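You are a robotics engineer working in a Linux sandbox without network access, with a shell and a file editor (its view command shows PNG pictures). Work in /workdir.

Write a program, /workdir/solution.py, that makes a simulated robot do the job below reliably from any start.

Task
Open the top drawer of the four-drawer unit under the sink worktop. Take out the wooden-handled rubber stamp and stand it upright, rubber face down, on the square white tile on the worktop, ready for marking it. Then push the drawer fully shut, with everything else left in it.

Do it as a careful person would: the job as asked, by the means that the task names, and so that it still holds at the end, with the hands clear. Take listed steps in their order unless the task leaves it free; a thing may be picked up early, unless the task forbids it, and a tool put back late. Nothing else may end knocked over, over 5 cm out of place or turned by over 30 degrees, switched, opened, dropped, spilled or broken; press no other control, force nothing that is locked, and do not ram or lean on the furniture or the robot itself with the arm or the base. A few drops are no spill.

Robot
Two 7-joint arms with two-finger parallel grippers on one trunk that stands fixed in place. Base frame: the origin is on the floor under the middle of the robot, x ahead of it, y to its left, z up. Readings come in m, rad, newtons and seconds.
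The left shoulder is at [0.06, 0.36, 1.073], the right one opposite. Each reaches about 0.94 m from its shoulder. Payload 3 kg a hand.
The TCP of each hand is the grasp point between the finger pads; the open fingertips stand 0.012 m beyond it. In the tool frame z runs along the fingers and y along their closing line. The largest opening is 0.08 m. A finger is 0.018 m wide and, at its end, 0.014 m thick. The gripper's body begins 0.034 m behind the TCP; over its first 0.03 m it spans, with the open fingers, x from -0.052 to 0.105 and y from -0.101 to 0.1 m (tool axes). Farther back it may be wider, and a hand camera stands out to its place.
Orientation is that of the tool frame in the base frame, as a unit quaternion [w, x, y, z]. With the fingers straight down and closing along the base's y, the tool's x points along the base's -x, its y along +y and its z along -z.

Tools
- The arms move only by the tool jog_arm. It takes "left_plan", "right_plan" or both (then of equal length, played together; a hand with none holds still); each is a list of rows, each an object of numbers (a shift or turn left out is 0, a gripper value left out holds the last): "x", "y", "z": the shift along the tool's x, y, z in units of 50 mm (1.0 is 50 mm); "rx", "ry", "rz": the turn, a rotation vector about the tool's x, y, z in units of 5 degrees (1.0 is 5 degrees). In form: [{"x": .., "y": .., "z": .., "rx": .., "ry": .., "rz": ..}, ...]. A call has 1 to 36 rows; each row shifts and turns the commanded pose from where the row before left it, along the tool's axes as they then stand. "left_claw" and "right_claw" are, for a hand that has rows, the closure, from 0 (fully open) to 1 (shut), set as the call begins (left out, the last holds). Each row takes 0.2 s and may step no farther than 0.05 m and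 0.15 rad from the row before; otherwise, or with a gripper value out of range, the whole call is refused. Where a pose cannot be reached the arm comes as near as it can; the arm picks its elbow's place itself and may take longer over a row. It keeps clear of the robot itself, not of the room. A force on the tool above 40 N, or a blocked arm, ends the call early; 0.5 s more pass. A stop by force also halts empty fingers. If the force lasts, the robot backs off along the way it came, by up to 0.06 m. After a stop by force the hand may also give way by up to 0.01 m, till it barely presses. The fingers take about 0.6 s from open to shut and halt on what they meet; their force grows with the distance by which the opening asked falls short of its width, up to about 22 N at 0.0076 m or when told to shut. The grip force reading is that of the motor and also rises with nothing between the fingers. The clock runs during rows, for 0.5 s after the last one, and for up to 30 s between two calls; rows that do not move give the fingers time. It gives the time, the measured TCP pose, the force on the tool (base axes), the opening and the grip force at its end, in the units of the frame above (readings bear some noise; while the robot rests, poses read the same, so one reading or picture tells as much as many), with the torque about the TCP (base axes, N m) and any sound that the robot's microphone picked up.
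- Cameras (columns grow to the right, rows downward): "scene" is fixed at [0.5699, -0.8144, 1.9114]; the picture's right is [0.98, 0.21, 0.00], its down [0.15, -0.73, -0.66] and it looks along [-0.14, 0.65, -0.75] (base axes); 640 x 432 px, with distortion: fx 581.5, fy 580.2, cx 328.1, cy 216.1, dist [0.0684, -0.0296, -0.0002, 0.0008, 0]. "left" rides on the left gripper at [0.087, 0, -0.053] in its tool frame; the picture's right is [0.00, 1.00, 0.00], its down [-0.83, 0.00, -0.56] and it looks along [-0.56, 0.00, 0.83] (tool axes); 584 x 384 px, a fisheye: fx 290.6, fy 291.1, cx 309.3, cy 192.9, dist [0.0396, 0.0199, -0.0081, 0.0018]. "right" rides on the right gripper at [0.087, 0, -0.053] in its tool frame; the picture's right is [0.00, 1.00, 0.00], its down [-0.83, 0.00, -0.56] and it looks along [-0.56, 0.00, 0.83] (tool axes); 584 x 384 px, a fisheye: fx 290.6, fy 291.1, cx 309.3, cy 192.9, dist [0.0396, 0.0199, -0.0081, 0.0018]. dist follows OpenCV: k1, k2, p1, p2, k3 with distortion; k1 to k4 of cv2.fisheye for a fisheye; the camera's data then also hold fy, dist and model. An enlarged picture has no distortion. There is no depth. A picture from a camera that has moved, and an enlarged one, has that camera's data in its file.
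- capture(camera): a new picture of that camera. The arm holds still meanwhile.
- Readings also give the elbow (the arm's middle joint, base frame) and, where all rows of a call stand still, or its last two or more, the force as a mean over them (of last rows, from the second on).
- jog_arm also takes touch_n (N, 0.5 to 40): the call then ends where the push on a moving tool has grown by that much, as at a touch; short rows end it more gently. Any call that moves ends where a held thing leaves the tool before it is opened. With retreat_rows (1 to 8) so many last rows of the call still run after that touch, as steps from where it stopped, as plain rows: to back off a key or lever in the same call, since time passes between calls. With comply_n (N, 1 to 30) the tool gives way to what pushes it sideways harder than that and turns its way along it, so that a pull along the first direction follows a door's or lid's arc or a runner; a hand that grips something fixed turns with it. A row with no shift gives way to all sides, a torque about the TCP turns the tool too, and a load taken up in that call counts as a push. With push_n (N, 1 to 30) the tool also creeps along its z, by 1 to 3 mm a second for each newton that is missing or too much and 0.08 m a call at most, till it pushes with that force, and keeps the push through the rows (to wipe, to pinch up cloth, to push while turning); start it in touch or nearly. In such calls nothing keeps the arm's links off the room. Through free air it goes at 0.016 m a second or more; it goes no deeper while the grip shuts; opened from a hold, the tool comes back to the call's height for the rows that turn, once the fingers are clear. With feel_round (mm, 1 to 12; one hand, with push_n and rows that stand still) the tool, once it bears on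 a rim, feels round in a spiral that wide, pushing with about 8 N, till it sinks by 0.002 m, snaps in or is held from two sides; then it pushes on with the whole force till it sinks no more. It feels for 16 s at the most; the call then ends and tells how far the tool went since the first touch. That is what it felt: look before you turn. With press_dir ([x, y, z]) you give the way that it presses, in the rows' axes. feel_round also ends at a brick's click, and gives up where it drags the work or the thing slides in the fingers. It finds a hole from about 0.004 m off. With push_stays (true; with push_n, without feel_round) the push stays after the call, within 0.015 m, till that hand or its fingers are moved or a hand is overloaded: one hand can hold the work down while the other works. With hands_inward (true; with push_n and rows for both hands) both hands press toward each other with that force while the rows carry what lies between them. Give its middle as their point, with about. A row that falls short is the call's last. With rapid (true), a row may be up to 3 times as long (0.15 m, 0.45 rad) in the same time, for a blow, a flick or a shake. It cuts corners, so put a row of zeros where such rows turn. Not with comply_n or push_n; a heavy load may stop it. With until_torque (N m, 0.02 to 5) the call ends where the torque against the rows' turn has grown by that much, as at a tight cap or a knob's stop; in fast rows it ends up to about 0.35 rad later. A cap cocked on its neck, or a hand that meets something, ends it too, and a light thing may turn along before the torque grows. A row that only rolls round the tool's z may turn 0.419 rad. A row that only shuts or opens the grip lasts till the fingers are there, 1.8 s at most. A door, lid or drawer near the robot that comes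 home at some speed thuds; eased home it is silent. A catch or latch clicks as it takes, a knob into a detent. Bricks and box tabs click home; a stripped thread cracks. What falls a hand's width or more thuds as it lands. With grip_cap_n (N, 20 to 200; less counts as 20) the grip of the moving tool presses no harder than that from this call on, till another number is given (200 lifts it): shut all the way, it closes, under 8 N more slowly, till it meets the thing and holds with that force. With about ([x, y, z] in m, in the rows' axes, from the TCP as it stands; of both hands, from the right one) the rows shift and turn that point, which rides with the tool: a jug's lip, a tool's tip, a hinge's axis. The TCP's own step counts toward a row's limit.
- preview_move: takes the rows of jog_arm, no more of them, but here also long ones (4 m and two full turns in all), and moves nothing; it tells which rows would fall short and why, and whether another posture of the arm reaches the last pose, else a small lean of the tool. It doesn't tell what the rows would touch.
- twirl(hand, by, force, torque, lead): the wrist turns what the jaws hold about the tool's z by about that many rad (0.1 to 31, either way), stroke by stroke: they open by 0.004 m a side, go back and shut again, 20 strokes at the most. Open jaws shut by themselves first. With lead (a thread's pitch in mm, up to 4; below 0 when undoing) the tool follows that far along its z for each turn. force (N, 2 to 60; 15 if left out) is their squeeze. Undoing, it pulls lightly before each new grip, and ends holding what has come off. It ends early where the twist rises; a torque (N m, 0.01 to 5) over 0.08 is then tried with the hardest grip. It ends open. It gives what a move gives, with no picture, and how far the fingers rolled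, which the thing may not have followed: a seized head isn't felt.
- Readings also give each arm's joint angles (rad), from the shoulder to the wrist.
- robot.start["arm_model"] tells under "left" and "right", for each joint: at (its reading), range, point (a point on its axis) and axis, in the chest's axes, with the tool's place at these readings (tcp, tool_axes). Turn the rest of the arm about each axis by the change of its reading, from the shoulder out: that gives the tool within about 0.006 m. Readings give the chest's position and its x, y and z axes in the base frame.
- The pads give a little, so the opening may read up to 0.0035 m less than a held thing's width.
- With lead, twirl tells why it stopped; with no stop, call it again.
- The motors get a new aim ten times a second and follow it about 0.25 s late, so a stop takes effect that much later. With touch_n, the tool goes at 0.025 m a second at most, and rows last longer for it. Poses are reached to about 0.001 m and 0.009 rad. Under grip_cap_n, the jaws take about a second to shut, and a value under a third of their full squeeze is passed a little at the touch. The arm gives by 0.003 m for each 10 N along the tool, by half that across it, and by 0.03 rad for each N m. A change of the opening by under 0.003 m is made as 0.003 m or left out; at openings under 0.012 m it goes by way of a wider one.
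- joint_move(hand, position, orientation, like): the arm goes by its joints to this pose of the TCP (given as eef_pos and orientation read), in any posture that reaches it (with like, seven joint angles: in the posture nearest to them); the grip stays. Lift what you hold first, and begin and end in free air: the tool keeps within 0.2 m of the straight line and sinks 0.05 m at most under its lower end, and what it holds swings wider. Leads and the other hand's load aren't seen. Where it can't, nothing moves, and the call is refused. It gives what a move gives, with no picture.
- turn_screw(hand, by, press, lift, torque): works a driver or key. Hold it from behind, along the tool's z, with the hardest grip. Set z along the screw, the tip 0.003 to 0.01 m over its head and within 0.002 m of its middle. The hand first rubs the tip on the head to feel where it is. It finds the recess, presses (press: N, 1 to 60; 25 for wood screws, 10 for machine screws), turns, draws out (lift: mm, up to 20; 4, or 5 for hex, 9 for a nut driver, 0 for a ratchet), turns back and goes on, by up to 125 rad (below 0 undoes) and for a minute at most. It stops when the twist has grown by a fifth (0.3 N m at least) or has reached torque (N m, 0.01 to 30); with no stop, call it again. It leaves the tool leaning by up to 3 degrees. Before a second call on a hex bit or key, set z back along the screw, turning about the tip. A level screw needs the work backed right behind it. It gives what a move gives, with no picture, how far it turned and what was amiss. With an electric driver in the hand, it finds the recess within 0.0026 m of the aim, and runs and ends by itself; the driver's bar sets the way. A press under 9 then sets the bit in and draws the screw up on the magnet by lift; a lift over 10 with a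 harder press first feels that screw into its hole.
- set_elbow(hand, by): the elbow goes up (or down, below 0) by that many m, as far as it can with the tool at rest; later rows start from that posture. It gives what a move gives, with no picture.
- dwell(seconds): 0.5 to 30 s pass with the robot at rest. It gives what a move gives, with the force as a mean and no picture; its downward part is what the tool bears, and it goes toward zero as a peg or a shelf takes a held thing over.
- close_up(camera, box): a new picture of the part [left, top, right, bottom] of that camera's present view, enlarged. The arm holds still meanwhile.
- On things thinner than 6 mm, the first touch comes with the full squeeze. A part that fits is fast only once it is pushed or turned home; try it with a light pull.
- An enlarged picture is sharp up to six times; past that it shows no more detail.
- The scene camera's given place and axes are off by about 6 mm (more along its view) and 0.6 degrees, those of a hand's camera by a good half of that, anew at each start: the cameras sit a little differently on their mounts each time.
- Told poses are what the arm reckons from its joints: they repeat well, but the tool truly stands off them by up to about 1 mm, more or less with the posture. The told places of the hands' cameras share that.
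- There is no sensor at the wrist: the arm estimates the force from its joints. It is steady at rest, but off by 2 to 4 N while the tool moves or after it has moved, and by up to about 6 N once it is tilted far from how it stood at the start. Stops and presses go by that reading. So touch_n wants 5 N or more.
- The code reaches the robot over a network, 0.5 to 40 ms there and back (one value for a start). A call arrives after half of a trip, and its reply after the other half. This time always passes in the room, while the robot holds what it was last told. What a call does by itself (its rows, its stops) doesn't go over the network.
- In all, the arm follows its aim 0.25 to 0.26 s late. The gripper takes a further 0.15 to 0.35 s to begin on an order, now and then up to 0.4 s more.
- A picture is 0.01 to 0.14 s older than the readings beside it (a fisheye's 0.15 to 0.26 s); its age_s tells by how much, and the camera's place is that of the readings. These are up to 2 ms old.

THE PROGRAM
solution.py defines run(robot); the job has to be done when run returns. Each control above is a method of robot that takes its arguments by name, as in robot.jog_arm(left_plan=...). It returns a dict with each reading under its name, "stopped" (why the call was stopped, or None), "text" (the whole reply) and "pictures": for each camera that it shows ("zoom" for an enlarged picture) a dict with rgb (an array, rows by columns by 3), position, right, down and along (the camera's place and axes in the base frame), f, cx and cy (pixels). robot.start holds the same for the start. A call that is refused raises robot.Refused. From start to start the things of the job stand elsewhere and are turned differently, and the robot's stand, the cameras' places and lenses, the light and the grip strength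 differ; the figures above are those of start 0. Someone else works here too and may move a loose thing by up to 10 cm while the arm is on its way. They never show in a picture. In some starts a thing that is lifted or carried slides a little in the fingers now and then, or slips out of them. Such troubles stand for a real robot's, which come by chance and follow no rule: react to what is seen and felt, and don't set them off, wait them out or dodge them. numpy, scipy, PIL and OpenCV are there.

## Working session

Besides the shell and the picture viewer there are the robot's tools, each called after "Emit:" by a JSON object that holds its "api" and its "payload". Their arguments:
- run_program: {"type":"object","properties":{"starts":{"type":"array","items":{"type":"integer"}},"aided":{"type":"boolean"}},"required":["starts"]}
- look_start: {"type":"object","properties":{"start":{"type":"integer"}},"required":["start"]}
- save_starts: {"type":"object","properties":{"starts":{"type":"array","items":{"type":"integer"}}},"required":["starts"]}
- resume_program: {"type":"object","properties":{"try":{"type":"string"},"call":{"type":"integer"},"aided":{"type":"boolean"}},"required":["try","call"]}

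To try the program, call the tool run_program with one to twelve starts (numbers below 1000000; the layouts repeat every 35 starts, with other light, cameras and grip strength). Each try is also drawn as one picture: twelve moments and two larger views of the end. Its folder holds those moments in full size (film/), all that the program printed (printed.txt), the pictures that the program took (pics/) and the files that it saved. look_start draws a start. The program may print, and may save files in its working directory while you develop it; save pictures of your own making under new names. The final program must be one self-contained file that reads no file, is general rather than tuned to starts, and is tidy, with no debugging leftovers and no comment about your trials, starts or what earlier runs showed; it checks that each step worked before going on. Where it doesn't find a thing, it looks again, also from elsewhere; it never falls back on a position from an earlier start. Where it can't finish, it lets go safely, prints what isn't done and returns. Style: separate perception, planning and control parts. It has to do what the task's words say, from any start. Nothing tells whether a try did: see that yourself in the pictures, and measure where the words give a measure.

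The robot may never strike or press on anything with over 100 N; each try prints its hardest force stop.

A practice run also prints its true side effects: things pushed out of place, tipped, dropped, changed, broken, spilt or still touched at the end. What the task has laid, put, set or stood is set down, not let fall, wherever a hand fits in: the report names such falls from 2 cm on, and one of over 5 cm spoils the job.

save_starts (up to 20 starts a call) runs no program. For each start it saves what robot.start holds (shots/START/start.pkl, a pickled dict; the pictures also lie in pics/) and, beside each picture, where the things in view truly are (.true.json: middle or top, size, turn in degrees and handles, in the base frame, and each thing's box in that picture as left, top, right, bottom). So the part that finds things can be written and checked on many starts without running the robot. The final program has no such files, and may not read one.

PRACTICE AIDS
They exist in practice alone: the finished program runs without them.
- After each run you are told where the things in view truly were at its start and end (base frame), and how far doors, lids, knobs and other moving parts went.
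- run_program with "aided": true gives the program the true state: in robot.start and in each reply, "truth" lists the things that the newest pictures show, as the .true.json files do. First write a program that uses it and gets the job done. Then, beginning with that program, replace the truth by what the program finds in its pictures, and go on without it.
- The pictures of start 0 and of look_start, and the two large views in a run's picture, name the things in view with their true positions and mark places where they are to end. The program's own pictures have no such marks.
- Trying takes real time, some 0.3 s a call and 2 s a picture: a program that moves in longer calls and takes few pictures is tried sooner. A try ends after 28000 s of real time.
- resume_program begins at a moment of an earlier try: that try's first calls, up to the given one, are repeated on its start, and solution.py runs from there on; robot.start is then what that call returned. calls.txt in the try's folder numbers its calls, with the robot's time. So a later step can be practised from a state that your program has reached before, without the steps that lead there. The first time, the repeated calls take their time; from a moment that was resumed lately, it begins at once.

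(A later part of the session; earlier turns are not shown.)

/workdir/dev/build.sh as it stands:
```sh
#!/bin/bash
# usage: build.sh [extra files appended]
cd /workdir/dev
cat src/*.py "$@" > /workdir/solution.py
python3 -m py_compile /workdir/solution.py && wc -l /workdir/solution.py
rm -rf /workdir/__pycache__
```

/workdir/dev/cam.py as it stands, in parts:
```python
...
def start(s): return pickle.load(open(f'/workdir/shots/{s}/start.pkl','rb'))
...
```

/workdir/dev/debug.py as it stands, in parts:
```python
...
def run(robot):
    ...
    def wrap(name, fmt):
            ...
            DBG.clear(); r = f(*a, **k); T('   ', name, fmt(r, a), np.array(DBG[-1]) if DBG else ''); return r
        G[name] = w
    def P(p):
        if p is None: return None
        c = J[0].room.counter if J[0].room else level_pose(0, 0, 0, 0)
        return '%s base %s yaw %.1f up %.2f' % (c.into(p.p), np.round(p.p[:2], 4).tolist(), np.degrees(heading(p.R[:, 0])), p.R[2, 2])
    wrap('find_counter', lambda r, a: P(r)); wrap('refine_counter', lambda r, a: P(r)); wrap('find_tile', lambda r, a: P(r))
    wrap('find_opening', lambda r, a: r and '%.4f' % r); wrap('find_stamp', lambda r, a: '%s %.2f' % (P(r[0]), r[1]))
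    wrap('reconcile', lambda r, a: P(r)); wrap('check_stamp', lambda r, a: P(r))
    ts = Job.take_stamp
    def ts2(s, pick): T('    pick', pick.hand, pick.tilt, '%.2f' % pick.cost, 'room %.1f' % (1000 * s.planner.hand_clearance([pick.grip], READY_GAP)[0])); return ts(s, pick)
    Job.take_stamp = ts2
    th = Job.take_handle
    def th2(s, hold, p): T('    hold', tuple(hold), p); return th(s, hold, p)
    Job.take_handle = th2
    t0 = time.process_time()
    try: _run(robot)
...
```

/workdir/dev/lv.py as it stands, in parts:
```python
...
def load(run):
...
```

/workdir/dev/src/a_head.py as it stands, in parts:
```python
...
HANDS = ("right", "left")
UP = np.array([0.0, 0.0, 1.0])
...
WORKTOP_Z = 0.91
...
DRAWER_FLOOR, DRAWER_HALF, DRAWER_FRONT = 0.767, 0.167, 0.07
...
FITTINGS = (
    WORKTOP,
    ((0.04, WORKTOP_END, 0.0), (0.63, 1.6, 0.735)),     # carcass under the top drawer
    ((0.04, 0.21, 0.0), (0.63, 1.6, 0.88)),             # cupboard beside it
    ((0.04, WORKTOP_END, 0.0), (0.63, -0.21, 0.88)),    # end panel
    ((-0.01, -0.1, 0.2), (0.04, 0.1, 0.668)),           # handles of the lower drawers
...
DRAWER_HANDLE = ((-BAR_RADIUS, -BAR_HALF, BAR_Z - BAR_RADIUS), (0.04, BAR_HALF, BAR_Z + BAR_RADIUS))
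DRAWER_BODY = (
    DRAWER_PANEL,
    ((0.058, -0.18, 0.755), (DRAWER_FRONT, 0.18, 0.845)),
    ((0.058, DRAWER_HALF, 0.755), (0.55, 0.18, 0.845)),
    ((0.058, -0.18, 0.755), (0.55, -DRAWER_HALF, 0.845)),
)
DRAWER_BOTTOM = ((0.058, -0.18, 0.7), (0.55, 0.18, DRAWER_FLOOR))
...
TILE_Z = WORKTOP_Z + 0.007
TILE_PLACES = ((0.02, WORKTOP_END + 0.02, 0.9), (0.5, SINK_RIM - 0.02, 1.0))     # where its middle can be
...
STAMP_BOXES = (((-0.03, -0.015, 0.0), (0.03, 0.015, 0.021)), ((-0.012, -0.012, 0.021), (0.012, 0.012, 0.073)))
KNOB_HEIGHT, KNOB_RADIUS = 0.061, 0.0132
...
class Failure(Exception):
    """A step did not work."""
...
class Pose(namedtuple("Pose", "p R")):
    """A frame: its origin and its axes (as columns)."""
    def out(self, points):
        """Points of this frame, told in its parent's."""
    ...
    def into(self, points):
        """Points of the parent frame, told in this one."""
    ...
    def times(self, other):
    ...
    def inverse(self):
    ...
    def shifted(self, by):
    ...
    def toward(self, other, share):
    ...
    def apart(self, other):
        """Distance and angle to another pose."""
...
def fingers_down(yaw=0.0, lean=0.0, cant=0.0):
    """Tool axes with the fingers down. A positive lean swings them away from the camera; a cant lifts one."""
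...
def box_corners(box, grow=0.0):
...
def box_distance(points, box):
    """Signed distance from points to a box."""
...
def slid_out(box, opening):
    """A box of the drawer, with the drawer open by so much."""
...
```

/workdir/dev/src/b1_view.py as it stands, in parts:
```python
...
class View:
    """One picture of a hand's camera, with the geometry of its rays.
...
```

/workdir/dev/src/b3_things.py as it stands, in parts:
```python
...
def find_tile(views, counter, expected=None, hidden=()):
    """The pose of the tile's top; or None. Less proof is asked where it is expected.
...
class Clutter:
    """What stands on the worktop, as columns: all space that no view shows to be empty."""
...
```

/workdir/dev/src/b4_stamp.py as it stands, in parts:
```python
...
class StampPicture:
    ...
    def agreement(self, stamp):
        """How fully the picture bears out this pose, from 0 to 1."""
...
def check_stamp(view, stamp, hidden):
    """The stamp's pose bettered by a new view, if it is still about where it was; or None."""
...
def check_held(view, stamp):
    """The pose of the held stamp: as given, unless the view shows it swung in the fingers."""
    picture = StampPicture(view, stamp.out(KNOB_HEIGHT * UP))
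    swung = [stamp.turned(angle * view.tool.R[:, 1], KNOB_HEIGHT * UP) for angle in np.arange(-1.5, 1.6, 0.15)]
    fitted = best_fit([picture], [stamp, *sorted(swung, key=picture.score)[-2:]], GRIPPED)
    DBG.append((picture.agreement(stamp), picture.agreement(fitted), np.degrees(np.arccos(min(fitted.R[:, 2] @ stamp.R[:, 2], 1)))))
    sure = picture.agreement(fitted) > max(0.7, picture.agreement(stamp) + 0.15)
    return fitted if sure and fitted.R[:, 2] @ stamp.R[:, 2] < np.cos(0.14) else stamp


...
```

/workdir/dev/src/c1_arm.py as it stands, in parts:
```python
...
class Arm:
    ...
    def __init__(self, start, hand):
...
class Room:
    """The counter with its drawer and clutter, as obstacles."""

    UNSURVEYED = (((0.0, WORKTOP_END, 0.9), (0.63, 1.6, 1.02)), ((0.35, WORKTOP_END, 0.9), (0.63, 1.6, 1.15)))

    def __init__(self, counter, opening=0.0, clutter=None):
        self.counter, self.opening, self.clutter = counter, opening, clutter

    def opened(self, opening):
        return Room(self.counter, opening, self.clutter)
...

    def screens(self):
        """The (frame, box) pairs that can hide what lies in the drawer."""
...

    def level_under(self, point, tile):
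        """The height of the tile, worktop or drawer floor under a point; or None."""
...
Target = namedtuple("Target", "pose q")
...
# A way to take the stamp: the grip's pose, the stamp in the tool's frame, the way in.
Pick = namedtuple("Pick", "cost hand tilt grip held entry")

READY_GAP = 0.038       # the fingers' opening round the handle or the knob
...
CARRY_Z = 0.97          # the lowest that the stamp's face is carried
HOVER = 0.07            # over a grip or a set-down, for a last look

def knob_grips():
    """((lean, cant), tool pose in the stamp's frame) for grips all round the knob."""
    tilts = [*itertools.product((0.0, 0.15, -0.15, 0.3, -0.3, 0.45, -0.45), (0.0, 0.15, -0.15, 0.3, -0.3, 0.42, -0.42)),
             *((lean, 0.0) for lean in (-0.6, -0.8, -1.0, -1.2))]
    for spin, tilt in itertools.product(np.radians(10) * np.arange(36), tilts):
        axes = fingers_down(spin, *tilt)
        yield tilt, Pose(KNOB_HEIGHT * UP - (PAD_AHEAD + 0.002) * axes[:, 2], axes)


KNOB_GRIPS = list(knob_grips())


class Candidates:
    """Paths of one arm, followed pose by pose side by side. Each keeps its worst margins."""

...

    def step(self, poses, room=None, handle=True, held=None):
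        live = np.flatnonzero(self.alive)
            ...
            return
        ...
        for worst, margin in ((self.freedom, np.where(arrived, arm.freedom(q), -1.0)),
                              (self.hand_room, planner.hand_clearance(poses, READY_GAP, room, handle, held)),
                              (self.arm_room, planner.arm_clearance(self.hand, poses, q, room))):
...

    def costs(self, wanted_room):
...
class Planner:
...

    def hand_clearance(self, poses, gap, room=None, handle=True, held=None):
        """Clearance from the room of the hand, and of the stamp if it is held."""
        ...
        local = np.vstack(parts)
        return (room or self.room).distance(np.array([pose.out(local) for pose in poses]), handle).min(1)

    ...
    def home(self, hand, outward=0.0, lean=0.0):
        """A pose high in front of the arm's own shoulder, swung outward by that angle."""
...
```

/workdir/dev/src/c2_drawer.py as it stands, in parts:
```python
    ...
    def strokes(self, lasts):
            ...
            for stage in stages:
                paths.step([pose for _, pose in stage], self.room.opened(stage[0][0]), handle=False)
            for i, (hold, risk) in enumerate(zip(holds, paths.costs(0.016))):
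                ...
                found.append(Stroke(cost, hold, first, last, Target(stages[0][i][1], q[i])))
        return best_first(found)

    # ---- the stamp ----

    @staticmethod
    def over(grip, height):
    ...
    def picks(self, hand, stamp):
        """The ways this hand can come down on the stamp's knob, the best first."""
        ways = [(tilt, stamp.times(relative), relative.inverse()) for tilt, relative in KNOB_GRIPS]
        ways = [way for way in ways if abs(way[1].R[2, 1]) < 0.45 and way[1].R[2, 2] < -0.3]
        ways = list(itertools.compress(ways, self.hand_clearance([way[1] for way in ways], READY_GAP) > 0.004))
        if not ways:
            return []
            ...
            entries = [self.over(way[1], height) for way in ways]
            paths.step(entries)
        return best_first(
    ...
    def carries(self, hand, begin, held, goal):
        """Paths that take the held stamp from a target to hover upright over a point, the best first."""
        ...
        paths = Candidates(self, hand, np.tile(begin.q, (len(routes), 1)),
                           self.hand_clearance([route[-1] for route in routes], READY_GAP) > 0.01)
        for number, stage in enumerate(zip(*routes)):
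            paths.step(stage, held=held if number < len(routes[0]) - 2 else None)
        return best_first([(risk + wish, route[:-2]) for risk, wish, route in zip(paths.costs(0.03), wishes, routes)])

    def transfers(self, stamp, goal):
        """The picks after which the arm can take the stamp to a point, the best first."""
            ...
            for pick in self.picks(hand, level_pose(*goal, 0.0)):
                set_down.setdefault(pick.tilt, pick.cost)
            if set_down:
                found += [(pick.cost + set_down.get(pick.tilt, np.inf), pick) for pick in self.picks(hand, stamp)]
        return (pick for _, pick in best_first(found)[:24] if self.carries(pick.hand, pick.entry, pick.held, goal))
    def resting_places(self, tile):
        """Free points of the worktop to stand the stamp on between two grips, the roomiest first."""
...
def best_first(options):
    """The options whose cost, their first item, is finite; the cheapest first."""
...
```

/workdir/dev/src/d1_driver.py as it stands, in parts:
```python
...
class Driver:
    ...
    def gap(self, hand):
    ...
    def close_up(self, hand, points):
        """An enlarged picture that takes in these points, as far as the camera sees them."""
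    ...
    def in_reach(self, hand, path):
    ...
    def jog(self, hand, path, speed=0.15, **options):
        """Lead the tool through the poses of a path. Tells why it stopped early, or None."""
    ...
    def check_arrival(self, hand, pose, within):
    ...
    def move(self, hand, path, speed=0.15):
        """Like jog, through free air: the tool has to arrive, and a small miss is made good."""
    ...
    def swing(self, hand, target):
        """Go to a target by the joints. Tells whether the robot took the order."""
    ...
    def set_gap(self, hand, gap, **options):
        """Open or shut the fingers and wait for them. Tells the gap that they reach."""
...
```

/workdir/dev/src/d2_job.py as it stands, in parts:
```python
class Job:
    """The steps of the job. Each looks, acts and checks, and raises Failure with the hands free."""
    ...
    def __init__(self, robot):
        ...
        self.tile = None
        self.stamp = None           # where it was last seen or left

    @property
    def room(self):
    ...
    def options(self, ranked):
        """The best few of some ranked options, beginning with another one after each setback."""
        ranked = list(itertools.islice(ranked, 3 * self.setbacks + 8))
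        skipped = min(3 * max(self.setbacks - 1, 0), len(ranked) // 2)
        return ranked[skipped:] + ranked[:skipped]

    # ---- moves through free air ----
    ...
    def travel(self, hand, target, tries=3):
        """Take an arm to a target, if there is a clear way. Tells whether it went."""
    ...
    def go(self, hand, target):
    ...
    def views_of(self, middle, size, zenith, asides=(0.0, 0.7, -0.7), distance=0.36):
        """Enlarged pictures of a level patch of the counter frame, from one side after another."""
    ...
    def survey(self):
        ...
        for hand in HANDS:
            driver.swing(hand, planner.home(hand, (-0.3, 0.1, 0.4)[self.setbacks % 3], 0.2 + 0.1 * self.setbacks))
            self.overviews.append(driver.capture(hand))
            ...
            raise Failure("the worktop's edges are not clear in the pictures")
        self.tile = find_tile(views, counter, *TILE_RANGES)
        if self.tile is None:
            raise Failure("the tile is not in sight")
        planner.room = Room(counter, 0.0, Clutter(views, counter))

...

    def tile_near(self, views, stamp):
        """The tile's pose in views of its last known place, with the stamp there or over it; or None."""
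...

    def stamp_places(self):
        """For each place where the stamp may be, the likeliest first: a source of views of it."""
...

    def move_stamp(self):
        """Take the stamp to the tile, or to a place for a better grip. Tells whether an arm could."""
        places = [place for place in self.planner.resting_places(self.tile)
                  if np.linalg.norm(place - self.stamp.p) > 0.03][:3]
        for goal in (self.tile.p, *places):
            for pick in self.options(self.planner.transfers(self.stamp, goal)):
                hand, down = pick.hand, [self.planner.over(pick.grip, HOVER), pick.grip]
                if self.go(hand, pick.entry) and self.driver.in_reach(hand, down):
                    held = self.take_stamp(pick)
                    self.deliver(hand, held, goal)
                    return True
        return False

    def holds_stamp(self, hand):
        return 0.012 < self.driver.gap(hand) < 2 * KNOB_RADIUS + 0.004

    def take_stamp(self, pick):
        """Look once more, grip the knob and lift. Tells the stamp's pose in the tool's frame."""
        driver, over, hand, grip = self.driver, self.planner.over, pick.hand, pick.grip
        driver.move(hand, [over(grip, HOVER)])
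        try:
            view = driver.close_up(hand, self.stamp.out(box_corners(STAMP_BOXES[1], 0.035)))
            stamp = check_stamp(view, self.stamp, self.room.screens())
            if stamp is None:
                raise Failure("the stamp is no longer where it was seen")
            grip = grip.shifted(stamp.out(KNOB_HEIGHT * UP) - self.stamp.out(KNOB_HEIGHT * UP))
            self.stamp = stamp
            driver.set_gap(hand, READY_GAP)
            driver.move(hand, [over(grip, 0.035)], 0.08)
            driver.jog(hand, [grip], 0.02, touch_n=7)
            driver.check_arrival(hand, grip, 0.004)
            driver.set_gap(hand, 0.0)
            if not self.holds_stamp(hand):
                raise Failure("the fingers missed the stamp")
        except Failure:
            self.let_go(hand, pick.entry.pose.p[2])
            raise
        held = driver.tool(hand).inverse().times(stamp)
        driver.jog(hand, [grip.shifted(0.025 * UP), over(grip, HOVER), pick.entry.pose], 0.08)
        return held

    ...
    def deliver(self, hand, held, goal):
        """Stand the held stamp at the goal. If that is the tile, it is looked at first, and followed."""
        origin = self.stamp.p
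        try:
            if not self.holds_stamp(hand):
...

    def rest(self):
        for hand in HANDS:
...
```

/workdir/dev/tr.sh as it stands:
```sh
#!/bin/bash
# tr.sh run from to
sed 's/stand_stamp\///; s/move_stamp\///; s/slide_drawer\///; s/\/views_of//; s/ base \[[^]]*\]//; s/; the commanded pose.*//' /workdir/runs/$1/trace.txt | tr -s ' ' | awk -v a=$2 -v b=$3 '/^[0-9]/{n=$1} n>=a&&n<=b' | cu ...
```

```bash
cd /workdir/dev && python3 - <<'E'
def sub(p,*pairs):
    s=open(p).read()
    for a,b in zip(pairs[::2],pairs[1::2]):
        assert s.count(a)==1,(p,a,s.count(a))
        s=s.replace(a,b)
    open(p,'w').write(s)
def between(p,a,b,new):
    s=open(p).read();i=s.index(a);j=s.index(b,i) if b else len(s);open(p,'w').write(s[:i]+new+s[j:])
sub('src/b4_stamp.py','max(0.7, picture.agreement(stamp) + 0.15)','max(0.6, picture.agreement(stamp) + 0.15)')
between('src/c1_arm.py','def knob_grips','KNOB_GRIPS =','''def knob_grips():
    """(style, tool pose in the stamp's frame) for grips all round the knob.

    A style is the lean, the cant and how far the TCP stays short of the knob's middle.
    """
    slight = itertools.product((0.0, 0.15, -0.15, 0.3, -0.3, 0.45, -0.45),
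                               (0.0, 0.15, -0.15, 0.3, -0.3, 0.42, -0.42), (0.002,))
    strong = itertools.product((-0.6, -0.8, -1.0, -1.2), (0.0,), (0.002, 0.005))
    for style, spin in itertools.product([*slight, *strong], np.radians(10) * np.arange(36)):
        axes = fingers_down(spin, *style[:2])
        yield style, Pose(KNOB_HEIGHT * UP - style[2] * axes[:, 2], axes)


''')
sub('src/c1_arm.py','"cost hand tilt grip held entry"','"cost hand style grip held entry"')
sub('src/c2_drawer.py',
'ways = [(tilt, stamp.times(relative), relative.inverse()) for tilt, relative in KNOB_GRIPS]','ways = [(style, stamp.times(relative), relative.inverse()) for style, relative in KNOB_GRIPS]',
'''        return best_first(
            Pick(risk + 0.4 * abs(lean) + max(lean - 0.2, 0) + 1.5 * abs(cant), hand, (lean, cant), grip, held,
                 Target(entry, posture))
            for risk, ((lean, cant), grip, held), entry, posture in zip(paths.costs(0.02), ways, entries, paths.q))
''','''        wishes = [0.4 * abs(lean) + max(lean - 0.2, 0) + 1.5 * abs(cant) + 50 * short
                  for (lean, cant, short), _, _ in ways]
        return best_first(Pick(cost, hand, *way, Target(entry, posture))
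                          for cost, way, entry, posture in zip(paths.costs(0.02) + wishes, ways, entries, paths.q))
''',
'set_down.setdefault(pick.tilt, pick.cost)','set_down.setdefault(pick.style, pick.cost)',
'set_down.get(pick.tilt, np.inf)','set_down.get(pick.style, np.inf)',
'''    def transfers(''','''    def lookout(self, hand, held, point):
        """A pose near the present one where the held stamp hides little round a point; or None."""
        here = self.here(hand)
        raised = here.pose.shifted(0.04 * UP)
        eye, ray = raised.out(self.state.camera_on_tool[hand].p), raised.R @ [-0.3, 0.0, 1.0]
        pose = raised.shifted(point - eye - ray * (point[2] - eye[2]) / min(ray[2], -0.5))
        path = Candidates(self, hand, [here.q], [True])
        for share in (0.5, 1.0):
            path.step([here.pose.toward(pose, share)], held=held)
        return pose if path.alive[0] else None

    def transfers(''')
sub('debug.py','pick.tilt','pick.style',"wrap('check_stamp', lambda r, a: P(r))","wrap('check_stamp', lambda r, a: P(r)); wrap('check_held', lambda r, a: 'same' if r is a[1] else P(r))")
p='src/d2_job.py'
sub(p,'''        self.stamp = None           # where it was last seen or left
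''','''        self.stamp = None           # where it was last seen or left
        self.held = None            # its pose in the frame of the tool that holds it
''',
'''        """The best few of some ranked options, beginning with another one after each setback."""
        ranked = list(itertools.islice(ranked, 3 * self.setbacks + 8))
        skipped = min(3 * max(self.setbacks - 1, 0), len(ranked) // 2)
        return ranked[skipped:] + ranked[:skipped]
''','''        """The best few of some ranked options; after repeated setbacks, others come first."""
        ranked = iter(ranked)
        put_off = list(itertools.islice(ranked, 3 * (max(self.setbacks - 1, 0) % 3)))
        return itertools.chain(itertools.islice(ranked, 12), put_off)
''',
'driver.swing(hand, planner.home(','self.travel(hand, planner.home(',
'find_tile(views, counter, *TILE_RANGES)','find_tile(views, counter)',
'Clutter(views, counter))','Clutter(views, counter, self.tile))')
between(p,'    def tile_near','    def stamp_places','''    def see_tile(self, views):
        """Look for the tile in these views, past the stamp. Tells whether it was found."""
        tile = find_tile(views, self.room.counter, self.tile, [(self.stamp, box) for box in STAMP_BOXES])
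        if tile is not None:
            self.tile = tile
        return tile is not None

    def locate_tile(self, views):
        """Find the tile again: in these views, or else with new ones of the whole worktop."""
        more = self.views_of([*np.mean(TILE_PLACES, 0)[:2], WORKTOP_Z], (0.5, 0.5), 0.5, distance=0.42)
        while not self.see_tile(views):
            views = [*views, next(more, None)]
            if views[-1] is None:
                raise Failure("the tile is not in sight")

''')
between(p,'    def move_stamp','    def rest(','''    def move_stamp(self):
        """Take the stamp to the tile, or to a place for a better grip. Tells whether an arm could."""
        places = [place for place in self.planner.resting_places(self.tile)
                  if np.linalg.norm(place - self.stamp.p) > 0.03][:3]
        for place in (None, *places):
            for pick in self.options(self.planner.transfers(self.stamp, self.tile.p if place is None else place)):
                hand, down = pick.hand, [self.planner.over(pick.grip, HOVER), pick.grip]
                if self.go(hand, pick.entry) and self.driver.in_reach(hand, down):
                    try:
                        self.take_stamp(pick)
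                        self.deliver(hand, place)
                    finally:
                        self.set_down(hand)
                        self.let_go(hand)
                    return True
        return False

    def holds_stamp(self, hand):
        """Whether the stamp is still in the fingers. If so, its pose is brought up to date."""
        if not 0.012 < self.driver.gap(hand) < 2 * KNOB_RADIUS + 0.004:
            self.held = None
        if self.held is not None:
            self.stamp = self.driver.tool(hand).times(self.held)
        return self.held is not None

    def check_grip(self, hand):
        if not self.holds_stamp(hand):
            raise Failure("the stamp is not in the fingers")

    def take_stamp(self, pick):
        """Look once more, grip the knob and lift."""
        driver, over, hand, grip = self.driver, self.planner.over, pick.hand, pick.grip
        driver.move(hand, [over(grip, HOVER)])
        view = driver.close_up(hand, self.stamp.out(box_corners(STAMP_BOXES[1], 0.035)))
        stamp = check_stamp(view, self.stamp, self.room.screens())
        if stamp is None:
            raise Failure("the stamp is no longer where it was seen")
        grip = grip.shifted(stamp.out(KNOB_HEIGHT * UP) - self.stamp.out(KNOB_HEIGHT * UP))
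        self.stamp = stamp
        driver.set_gap(hand, READY_GAP)
        driver.move(hand, [over(grip, 0.035)], 0.08)
        driver.jog(hand, [grip], 0.02, touch_n=7)
        driver.check_arrival(hand, grip, 0.004)
        driver.set_gap(hand, 0.0)
        self.held = driver.tool(hand).inverse().times(stamp)
        self.check_grip(hand)
        self.lead(hand, [grip.shifted(0.025 * UP), over(grip, HOVER), pick.entry.pose], 0.08)

    def lead(self, hand, path, speed):
        """Move the hand with the stamp, which has to stay in it."""
        stopped = self.driver.jog(hand, path, speed)
        self.check_grip(hand)
        if stopped:
            raise Failure(f"the {hand} hand was stopped: {stopped}")
        self.driver.check_arrival(hand, path[-1], 0.008)

    def carry(self, hand, goal):
        """Bring the held stamp to hover upright over a point. Tells whether the arm could."""
        for _, path in self.planner.carries(hand, self.planner.here(hand), self.held, goal)[:6]:
            if self.driver.in_reach(hand, [*path, path[-1].shifted(-HOVER * UP)]):
                self.lead(hand, path, 0.12)
                return True
        return False

    def look_at_grip(self, hand, *also):
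        """See how the stamp hangs in the fingers. Tells the view, which takes in other points too."""
        knob = self.stamp.out(KNOB_HEIGHT * UP)
        view = self.driver.close_up(hand, np.vstack([knob + box_corners(((0, 0, -0.02), (0, 0, -0.02)), 0.05), *also]))
        self.check_grip(hand)
        self.stamp = check_held(view, self.stamp)
        self.held = view.tool.inverse().times(self.stamp)
        return view

    def follow_tile(self, hand):
        """From over the tile's last place, see where it is now; if need be from a step aside."""
        around = self.tile.out(box_corners(((-0.15, -0.15, 0.0), (0.15, 0.15, 0.0))))
        if not self.see_tile([self.look_at_grip(hand, around)]):
            hover, aside = self.driver.tool(hand), self.planner.lookout(hand, self.held, self.tile.p)
            if aside is not None and self.driver.in_reach(hand, [aside]):
                self.lead(hand, [aside], 0.1)
                self.see_tile([self.look_at_grip(hand, around)])
                self.lead(hand, [hover], 0.1)

    def deliver(self, hand, place):
        """Bring the held stamp over a place of the worktop, or with none over the tile."""
        origin = self.stamp.p
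        self.look_at_grip(hand)
        for _ in range(4):
            goal = self.tile.p if place is None else place
            if np.linalg.norm(self.stamp.p - goal - HOVER * UP) < 0.01 and self.stamp.R[2, 2] > np.cos(0.12):
                return
            if not self.carry(hand, goal):
                break
            if place is None:
                self.follow_tile(hand)
            else:
                self.look_at_grip(hand)
        else:
            return
        for place in self.planner.resting_places(self.tile):
            if self.carry(hand, place):
                return

    def set_down(self, hand):
        """If the stamp is held, lower it till it bears on what lies under it."""
        touches = 0
        for _ in range(5):
            if not self.holds_stamp(hand) or touches == 2:
                return
            tool, level = self.driver.tool(hand), self.room.level_under(self.stamp.p, self.tile) or DRAWER_FLOOR
            above = self.stamp.out(box_corners(STAMP_BOXES[0]))[:, 2].min() - level
            if above < (0.004 if touches else -0.01):
                return
            down, speed = (above - 0.02, 0.025) if above > 0.03 else (above + 0.012, 0.006)
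            stopped = self.driver.jog(hand, [tool.shifted(-down * UP)], speed, touch_n=6)
            stuck = tool.apart(self.driver.tool(hand))[0] < 0.003
            touches = (touches * stuck + 1) if stopped else 0

    def let_go(self, hand):
        """Open the fingers and rise clear."""
        self.driver.set_gap(hand, max(READY_GAP, self.driver.gap(hand)))
        self.held = None
        tool = self.driver.tool(hand)
        self.driver.move(hand, [self.planner.over(tool, 0.03)], 0.04)
        rise = max(CARRY_Z + KNOB_HEIGHT - tool.p[2], 0.03)
        self.driver.move(hand, [self.planner.over(tool, height) for height in (min(rise, HOVER), rise)])

''')
sub(p,'        origin = self.stamp.p\n','')
E
./build.sh debug.py; ./tr.sh 014_start0 58 80; cat ../runs/014_start0/calls.txt | sed -n 60,75p | cut -c1-150; ./tr.sh 015_start10 60 90
```

```text
1758 /workdir/solution.py
58 102 preview_move l move_stamp [-0.172 0.086 1.036] g0.0800 F [-0.4 -0.1 -1.8] ok
 pick left (0.0, 0.0) 0.09 room 15.9
59 103 jog_arm l take_stamp [-0.171 0.086 0.903] g0.0800 F [-1.1 1.3 0.4] 
61 106 close_up l take_stamp [-0.171 0.086 0.903] g0.0800 F [-0.9 1.1 0.1] view 12
 check_stamp [-0.173 0.087 0.767] yaw 79.3 up 1.00 
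62 107 jog_arm l take_stamp [-0.171 0.086 0.903] g0.0382 F [-0.8 1.1 0.1] 
63 108 jog_arm l take_stamp [-0.172 0.086 0.868] g0.0382 F [-0.6 0.1 1.5] 
64 111 jog_arm l take_stamp [-0.173 0.087 0.833] g0.0382 F [-0.1 0.2 0.3] 
65 112 jog_arm l take_stamp [-0.173 0.087 0.833] g0.0258 F [-0.1 0.8 1. ] 
66 114 jog_arm l take_stamp [-0.173 0.086 0.905] g0.0000 F [-0.1 -1.1 0.5] stopped in row 6 (left hand): the held thing left the tool
67 115 jog_arm l deliver/let_go [-0.173 0.086 0.905] g0.0380 F [-0.1 -1.1 0.6] 
68 117 jog_arm l deliver/let_go [-0.173 0.086 0.935] g0.0380 F [ 0.2 -0.5 -0.3] 
69 118 jog_arm l deliver/let_go [-0.173 0.086 1.032] g0.0380 F [ 0.2 0.6 -1. ] 
70 123 joint_move l locate_stamp/aim/go/travel [-0.102 0.004 1.052] g0.0380 F [-1.8 0.9 0. ] 
71 124 jog_arm l locate_stamp [-0.102 0.004 1.052] g0.0798 F [-1.6 1.3 0.1] 
73 125 close_up l locate_stamp [-0.102 0.004 1.052] g0.0798 F [-1.6 1.3 0.1] view 13
 find_stamp [-0.163 0.036 0.797] yaw -0.9 up 0.00 0.59 
74 127 joint_move l locate_stamp/aim/go/travel [-0.103 -0.005 1.052] g0.0798 F [-0.7 -1. 0.4] 
76 128 close_up l locate_stamp [-0.103 -0.005 1.051] g0.0798 F [-0.8 -0.4 0.5] view 14
 find_stamp [-0.164 0.037 0.797] yaw -0.5 up 0.00 0.57 
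77 131 joint_move l locate_stamp/aim/go/travel [ 0.113 -0.032 1.164] g0.0798 F [-1.2 0.1 0.1] 
79 132 close_up l locate_stamp [ 0.113 -0.032 1.164] g0.0798 F [-1.3 -0. 0. ] view 15
 find_stamp [0.11 0.066 0.94 ] yaw 169.6 up 0.00 0.54 
80 134 joint_move l locate_stamp/aim/go/travel [0.113 0.032 1.163] g0.0798 F [-0.1 -0.4 0.1] 
60 103.0 s capture
61 104.5 s dwell
62 104.5 s capture
63 105.5 s dwell
64 105.5 s close_up
65 107.3 s jog_arm
66 108.4 s jog_arm
67 110.7 s jog_arm
68 112.2 s jog_arm
69 113.8 s jog_arm
70 115.4 s jog_arm
71 116.7 s jog_arm
72 118.0 s jog_arm
73 122.7 s joint_move
74 124.4 s jog_arm
75 125.4 s dwell
60 116 joint_move r go/travel [-0.186 0.016 1.036] g0.0378 F [ 1.2 -0.9 0.8] 
61 116 preview_move r move_stamp [-0.186 0.016 1.036] g0.0378 F [ 1.2 -0.9 0.8] ok
 pick right (-0.15, 0.0) 0.06 room 20.8
62 118 jog_arm r take_stamp [-0.186 0.016 0.903] g0.0378 F [-0.5 -0.4 -0.4] 
64 119 close_up r take_stamp [-0.187 0.016 0.903] g0.0378 F [-0.1 -0.8 -0.4] view 12
 check_stamp [-0.187 0.017 0.767] yaw 116.0 up 1.00 
65 121 jog_arm r take_stamp [-0.186 0.017 0.903] g0.0378 F [-0.6 -1.3 -0.4] 
66 122 jog_arm r take_stamp [-0.186 0.017 0.868] g0.0378 F [-0.6 -1.2 0.5] 
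67 125 jog_arm r take_stamp [-0.186 0.017 0.834] g0.0378 F [-0.6 -2. 0.2] 
68 126 jog_arm r take_stamp [-0.186 0.017 0.834] g0.0255 F [-0.6 -1.9 0.9] 
69 130 jog_arm r take_stamp [-0.186 0.017 1.035] g0.0255 F [ 0.7 -0.7 -1.5] 
70 130 preview_move r deliver/carry [-0.186 0.017 1.035] g0.0255 F [ 0.7 -0.7 -1.5] ok
71 134 jog_arm r deliver/carry [ 0.102 -0.131 1.055] g0.0255 F [-1.1 -0.5 -1.8] 
72 135 jog_arm r deliver/carry [ 0.102 -0.129 1.054] g0.0255 F [-1.2 -0.8 -0.5] 
74 136 close_up r deliver [ 0.102 -0.129 1.054] g0.0255 F [-1. -0.7 -0.6] view 13
 find_tile [ 0.104 -0.131 0.917] yaw 67.9 up 1.00 0.54018027
75 139 jog_arm r deliver/set_down [ 0.103 -0.129 1.004] g0.0255 F [ 0.5 -1.6 0.4] 
76 143 jog_arm r deliver/set_down [ 0.103 -0.129 0.985] g0.0255 F [ 0. -0.1 0.3] stopped in row 20 (right hand): the force on the tool changed by as much as was asked
77 145 jog_arm r deliver/let_go [ 0.103 -0.129 0.985] g0.0385 F [ 0.1 -0.1 0.4] 
78 146 jog_arm r deliver/let_go [ 0.103 -0.129 1.015] g0.0385 F [ 1. -1.2 -1.7] 
79 147 jog_arm r deliver/let_go [ 0.102 -0.13 1.03 ] g0.0385 F [ 0.2 0.3 -2.2] 
80 149 joint_move r locate_stamp/aim/go/travel [ 0.016 -0.161 1.165] g0.0385 F [0.7 0.9 0.5] posture off [ 0.181 -0.001 -0.177 0.001 -0.006 0.002 0.005]
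81 150 jog_arm r locate_stamp [ 0.016 -0.16 1.165] g0.0801 F [0.5 0.2 0.2] 
83 152 close_up r locate_stamp [ 0.016 -0.16 1.165] g0.0801 F [0.5 0.2 0.2] view 14
 find_stamp [ 0.099 -0.134 0.917] yaw 114.8 up 1.00 0.95 
84 155 joint_move r locate_stamp/aim/go/travel [ 0.016 -0.097 1.165] g0.0801 F [ 0.8 -1.6 0.4] 
86 156 close_up r locate_stamp [ 0.016 -0.097 1.165] g0.0801 F [ 0.6 -1.6 0.6] view 15
 find_stamp [ 0.099 -0.134 0.917] yaw 115.6 up 1.00 0.97 
 reconcile [ 0.098 -0.134 0.917] yaw 115.3 up 1.00 
 find_tile [ 0.102 -0.131 0.917] yaw 67.9 up 1.00 0.29240185
87 160 joint_move r shut_drawer/measure_opening/aim/go/park/travel [-0.239 -0.612 1.293] g0.0801 F [ 0.7 -0.8 -0.6] 
88 162 joint_move l shut_drawer/measure_opening/aim/go/travel [-0.108 0.274 1.189] g0.0801 F [0.7 0.6 1.1] 
89 165 joint_move l shut_drawer/measure_opening/aim/go/travel [-0.288 -0.002 1.075] g0.0801 F [ 1.4 1.5 -0.3] 
```

```bash
cd /workdir/dev && cat > ed.py <<'E'
def sub(p,*pairs):
    s=open(p).read()
    for a,b in zip(pairs[::2],pairs[1::2]):
        assert s.count(a)==1,(p,a,s.count(a))
        s=s.replace(a,b)
    open(p,'w').write(s)
def between(p,a,b,new):
    s=open(p).read();i=s.index(a);j=s.index(b,i) if b else len(s);open(p,'w').write(s[:i]+new+s[j:])
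E
python3 - <<'E'
from ed import *
between('src/c1_arm.py','    def __init__(self, counter, opening=0.0','    def screens','''    def __init__(self, counter, opening=0.0, clutter=None, stamp=None):
        self.counter, self.opening, self.clutter, self.stamp = counter, opening, clutter, stamp

    def opened(self, opening):
        return Room(self.counter, opening, self.clutter, self.stamp)

    def distance(self, points, reaching=None):
        """Distance from points of the base frame to the nearest obstacle, but for the one reached for."""
        local = self.counter.into(points).astype(np.float32)
        drawer = (*DRAWER_BODY, DRAWER_BOTTOM, *([] if reaching == "handle" else [DRAWER_HANDLE]))
        boxes = (*FITTINGS, *(slid_out(box, self.opening) for box in drawer), *(() if self.clutter else self.UNSURVEYED))
        distances = [box_distance(local, box) for box in boxes]
        if self.clutter:
            distances.append(self.clutter.distance(local))
        if self.stamp is not None and reaching != "stamp":
            distances += [box_distance(self.stamp.into(points), box) for box in STAMP_BOXES]
        return np.min(distances, 0)

''')
sub('src/c1_arm.py','"""The counter with its drawer and clutter, as obstacles."""','"""The counter with its drawer, its clutter and the stamp where that stands free, as obstacles."""',
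'def step(self, poses, room=None, handle=True, held=None):','def step(self, poses, reaching, room=None, held=None):',
'planner.hand_clearance(poses, READY_GAP, room, handle, held)','planner.hand_clearance(poses, READY_GAP, reaching, room, held)',
'def hand_clearance(self, poses, gap, room=None, handle=True, held=None):','def hand_clearance(self, poses, gap, reaching=None, room=None, held=None):',
'for pose in poses]), handle).min(1)','for pose in poses]), reaching).min(1)')
sub('src/c2_drawer.py','paths.step([pose for _, pose in stage], self.room.opened(stage[0][0]), handle=False)','paths.step([pose for _, pose in stage], "handle", self.room.opened(stage[0][0]))',
'''        ways = list(itertools.compress(ways, self.hand_clearance([way[1] for way in ways], READY_GAP) > 0.004))
''','''        if ways:
            clear = self.hand_clearance([way[1] for way in ways], READY_GAP, "stamp") > 0.004
            ways = list(itertools.compress(ways, clear))
''',
'paths.step(entries)','paths.step(entries, "stamp")',
'for route in routes], READY_GAP) > 0.01','for route in routes], READY_GAP, "stamp") > 0.01',
'paths.step(stage, held=','paths.step(stage, "stamp", held=',
'path.step([here.pose.toward(pose, share)], held=held)','path.step([here.pose.toward(pose, share)], "stamp", held=held)')
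sub('debug.py','hand_clearance([pick.grip], READY_GAP)','hand_clearance([pick.grip], READY_GAP, "stamp")')
p='src/d2_job.py'
sub(p,'''                        self.stamp = stamp
                        return [earlier''','''                        self.stamp = self.room.stamp = stamp
                        return [earlier''',
'''        if not 0.012 < self.driver.gap(hand) < 2 * KNOB_RADIUS + 0.004:
            self.held = None
        if self.held is not None:
            self.stamp = self.driver.tool(hand).times(self.held)
''','''        if self.held is not None:
            self.stamp, self.room.stamp = self.driver.tool(hand).times(self.held), None
        if not 0.012 < self.driver.gap(hand) < 2 * KNOB_RADIUS + 0.004:
            self.held = None
''')
between(p,'    def let_go','    def rest(','''    def let_go(self, hand):
        """Open the fingers and rise clear."""
        if self.holds_stamp(hand):
            self.room.stamp, self.held = self.stamp, None
        self.driver.set_gap(hand, max(READY_GAP, self.driver.gap(hand)))
        tool = self.driver.tool(hand)
        rise = TILE_Z + KNOB_HEIGHT + HOVER - tool.p[2]
        if rise > 0.03:
            self.driver.move(hand, [self.planner.over(tool, 0.03)], 0.04)
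            self.driver.move(hand, [self.planner.over(tool, height) for height in (min(rise, HOVER), rise)])

''')
E
cat > resume.py <<'E'

# dev: resume with the state of an earlier log
_run3 = run
def run(robot):
    import pickle
    log = pickle.load(open('/workdir/runs/%s/log.pkl' % RESUME, 'rb'))
    first = pickle.load(open('/workdir/shots/%s/start.pkl' % RESUME.split('start')[1], 'rb'))
    now = dict(robot.start); robot.start.clear(); robot.start.update(first)
    def survey(s):
        def un(v):
            w = View.__new__(View); w.__dict__.update(v); w.told = Pose(*v['told']); w.tool = Pose(*v['tool']); w.mount = s.driver.mounts[v['hand']]; return w
        s.driver.readings.update(now)
        for h in HANDS: s.driver.mounts[h][:] = log['mounts'][h]
        V = [un(v) for v in log['views'][2:8]]; c = Pose(*log['counter'])
        s.tile = find_tile(V, c); s.planner.room = Room(c, RESUME_OPENING, Clutter(V, c, s.tile)); s.handle_bias = 0.0
    Job.survey = survey
    _run3(robot)
E
echo "RESUME='014_start0';RESUME_OPENING=0.3" > /tmp/r.py; ./build.sh debug.py /tmp/r.py resume.py
```

```text
1783 /workdir/solution.py
```

Emit:
{"api": "resume_program", "payload": {"try": "014_start0", "call": 72}}

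```text
start 0: the program ran to its end; ended at 373 s after 55 calls; force stops 0; side effects: stamp tipped; stamp was dropped, not set down; rubber stamp was let fall 4 cm into its place; picture: runs/016_start0/film.png
truly, at the start (base frame, m): top worktop drawer middle [0.751, 0.276, 0.788], slid to 0.0 (shut 0.0, open 0.475); blank tile middle [0.697, 0.066, 0.913], turned -123.0 degrees; sponge middle [0.55, 0.296, 0.926]; water spray trigger middle [0.811, 0.5, 1.09], turned to -0.0 degrees (shut 0.0, open 20.0)
truly, at the end (base frame, m): top worktop drawer middle [0.54, 0.064, 0.788], slid to 0.2987 (shut 0.0, open 0.475); rubber stamp middle [0.449, -0.021, 0.782], turned 37.0 degrees; blank tile middle [0.697, 0.066, 0.913], turned -123.0 degrees; tap spout middle [0.545, 0.799, 1.182], turned to 0.0 degrees (shut 0.0, open 60.0)
truly, parts that move: top worktop drawer slides from 0 (shut) to 475 (open) mm: 0 at the start, 0 to 298.7 on the way, 298.7 at the end; water spray trigger turns from 0 (shut) to 20 (open) degrees: -0 at the start, -0 to -0 on the way, -0 at the end; tap spout turns from 0 (shut) to 60 (open) degrees: 0 at the start, 0 to 0 on the way, 0 at the end; second worktop drawer slides from 0 (shut) to 475 (open) mm: 0 at the start, 0 to 0 on the way, 0 at the end; third worktop drawer slides from 0 (shut) to 475 (open) mm: 0 at the start, 0 to 0 on the way, 0 at the end
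Setback: no arm can slide the drawer.
Setback: no arm can slide the drawer.
Setback: no arm can slide the drawer.
Setback: no arm can slide the drawer.
Setback: no arm can slide the drawer.
Setback: no arm can slide the drawer.
Setback: no arm can slide the drawer.
Setback: no arm can slide the drawer.
Not done: stand the stamp on the tile; shut the drawer; see that the stamp still stands on the tile.
```

```bash
cd /workdir/dev && ./tr.sh 016_start0 0 30; python3 lv.py 3 500 016_start0:0,1,2
```

```text
 find_tile [0.696 0.067 0.917] yaw 56.7 up 1.00 0.7267167
1 116 joint_move l open_drawer/measure_opening/aim/go/park/travel [0.146 0.551 1.293] g0.0380 F [-1.1 1.2 0.2] 
2 118 joint_move r open_drawer/measure_opening/aim/go/travel [-0.285 0.001 1.076] g0.0800 F [ 1.2 -1.8 0.1] 
4 119 close_up r open_drawer/measure_opening [-0.285 0.001 1.075] g0.0800 F [ 1.3 -1.3 0.5] view 0
 find_opening 0.3011 0.1851344
5 122 joint_move r locate_stamp/aim/go/park/travel [-0.694 -0.297 1.293] g0.0800 F [ 0.1 -0.1 0.2] 
6 125 joint_move l locate_stamp/aim/go/travel [-0.104 0.004 1.052] g0.0380 F [-1.3 0.7 1.2] 
7 126 jog_arm l locate_stamp [-0.103 0.004 1.052] g0.0798 F [-0.9 0.3 1. ] 
9 127 close_up l locate_stamp [-0.103 0.004 1.052] g0.0798 F [-0.9 0.4 0.9] view 1
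 find_stamp [-0.17 0.037 0.782] yaw 35.6 up 0.00 0.96 
10 130 joint_move l locate_stamp/aim/go/travel [-0.103 -0.005 1.052] g0.0798 F [-0.1 -2.5 -0.7] 
12 131 close_up l locate_stamp [-0.103 -0.005 1.052] g0.0798 F [ 0.2 -2. -0.4] view 2
 find_stamp [-0.17 0.037 0.782] yaw 35.6 up 0.00 0.98 
 reconcile [-0.17 0.037 0.782] yaw 36.7 up 0.00 
13 156 joint_move l locate_stamp/aim/go/travel [-0.102 0.004 1.052] g0.0798 F [-0.8 -0.1 1.2] 
15 157 close_up l locate_stamp [-0.103 0.004 1.052] g0.0798 F [-0.8 -0.1 1.3] view 3
 find_stamp [-0.172 0.037 0.782] yaw 37.4 up 0.00 0.95 
16 160 joint_move l locate_stamp/aim/go/travel [-0.104 -0.005 1.051] g0.0798 F [-0.9 -2.2 0.7] 
18 161 close_up l locate_stamp [-0.104 -0.005 1.052] g0.0798 F [-1.1 -1.8 0.1] view 4
 find_stamp [-0.172 0.037 0.782] yaw 37.3 up 0.00 0.98 
 reconcile [-0.172 0.037 0.782] yaw 37.4 up 0.00 
19 186 joint_move l locate_stamp/aim/go/travel [-0.103 0.004 1.052] g0.0798 F [-1.3 -0.5 1.6] 
21 187 close_up l locate_stamp [-0.103 0.004 1.052] g0.0798 F [-1.3 -0.5 1.6] view 5
 find_stamp [-0.17 0.037 0.782] yaw 36.5 up 0.00 0.97 
22 190 joint_move l locate_stamp/aim/go/travel [-0.103 -0.005 1.052] g0.0798 F [-1. -0.7 0.1] 
24 191 close_up l locate_stamp [-0.103 -0.005 1.052] g0.0798 F [-1. -0.7 0.1] view 6
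 find_stamp [-0.171 0.037 0.782] yaw 36.2 up 0.00 0.99 
 reconcile [-0.171 0.037 0.782] yaw 37.0 up 0.00 
25 217 joint_move l locate_stamp/aim/go/travel [-0.103 0.004 1.052] g0.0798 F [-0.6 -1.4 0.9] 
27 218 close_up l locate_stamp [-0.103 0.004 1.052] g0.0798 F [-0.4 -1.1 1. ] view 7
 find_stamp [-0.17 0.037 0.782] yaw 35.6 up 0.00 0.96 
28 221 joint_move l locate_stamp/aim/go/travel [-0.103 -0.005 1.052] g0.0798 F [-1.1 -1.2 -0.4] 
30 222 close_up l locate_stamp [-0.103 -0.005 1.052] g0.0798 F [-1.2 -0.5 -0.2] view 8
 find_stamp [-0.171 0.037 0.782] yaw 36.2 up 0.00 0.99 
 reconcile [-0.171 0.037 0.782] yaw 36.2 up 0.00 
```

View /tmp/m.png

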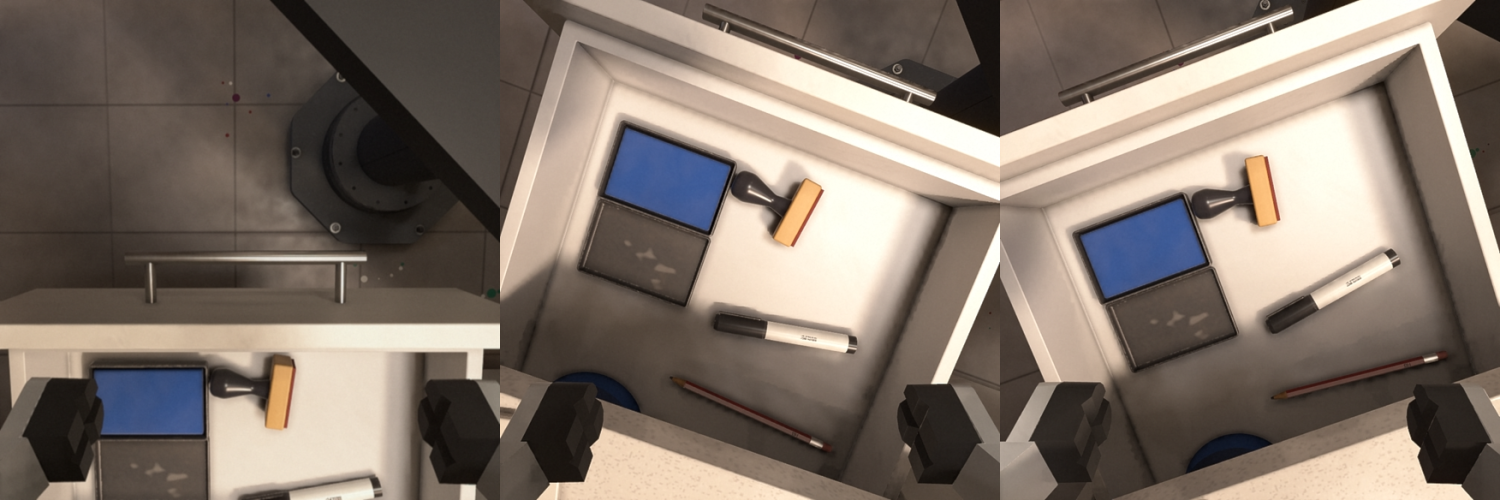

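```bash
cd /workdir/dev && ./build.sh debug.py
```

```text
1765 /workdir/solution.py
```

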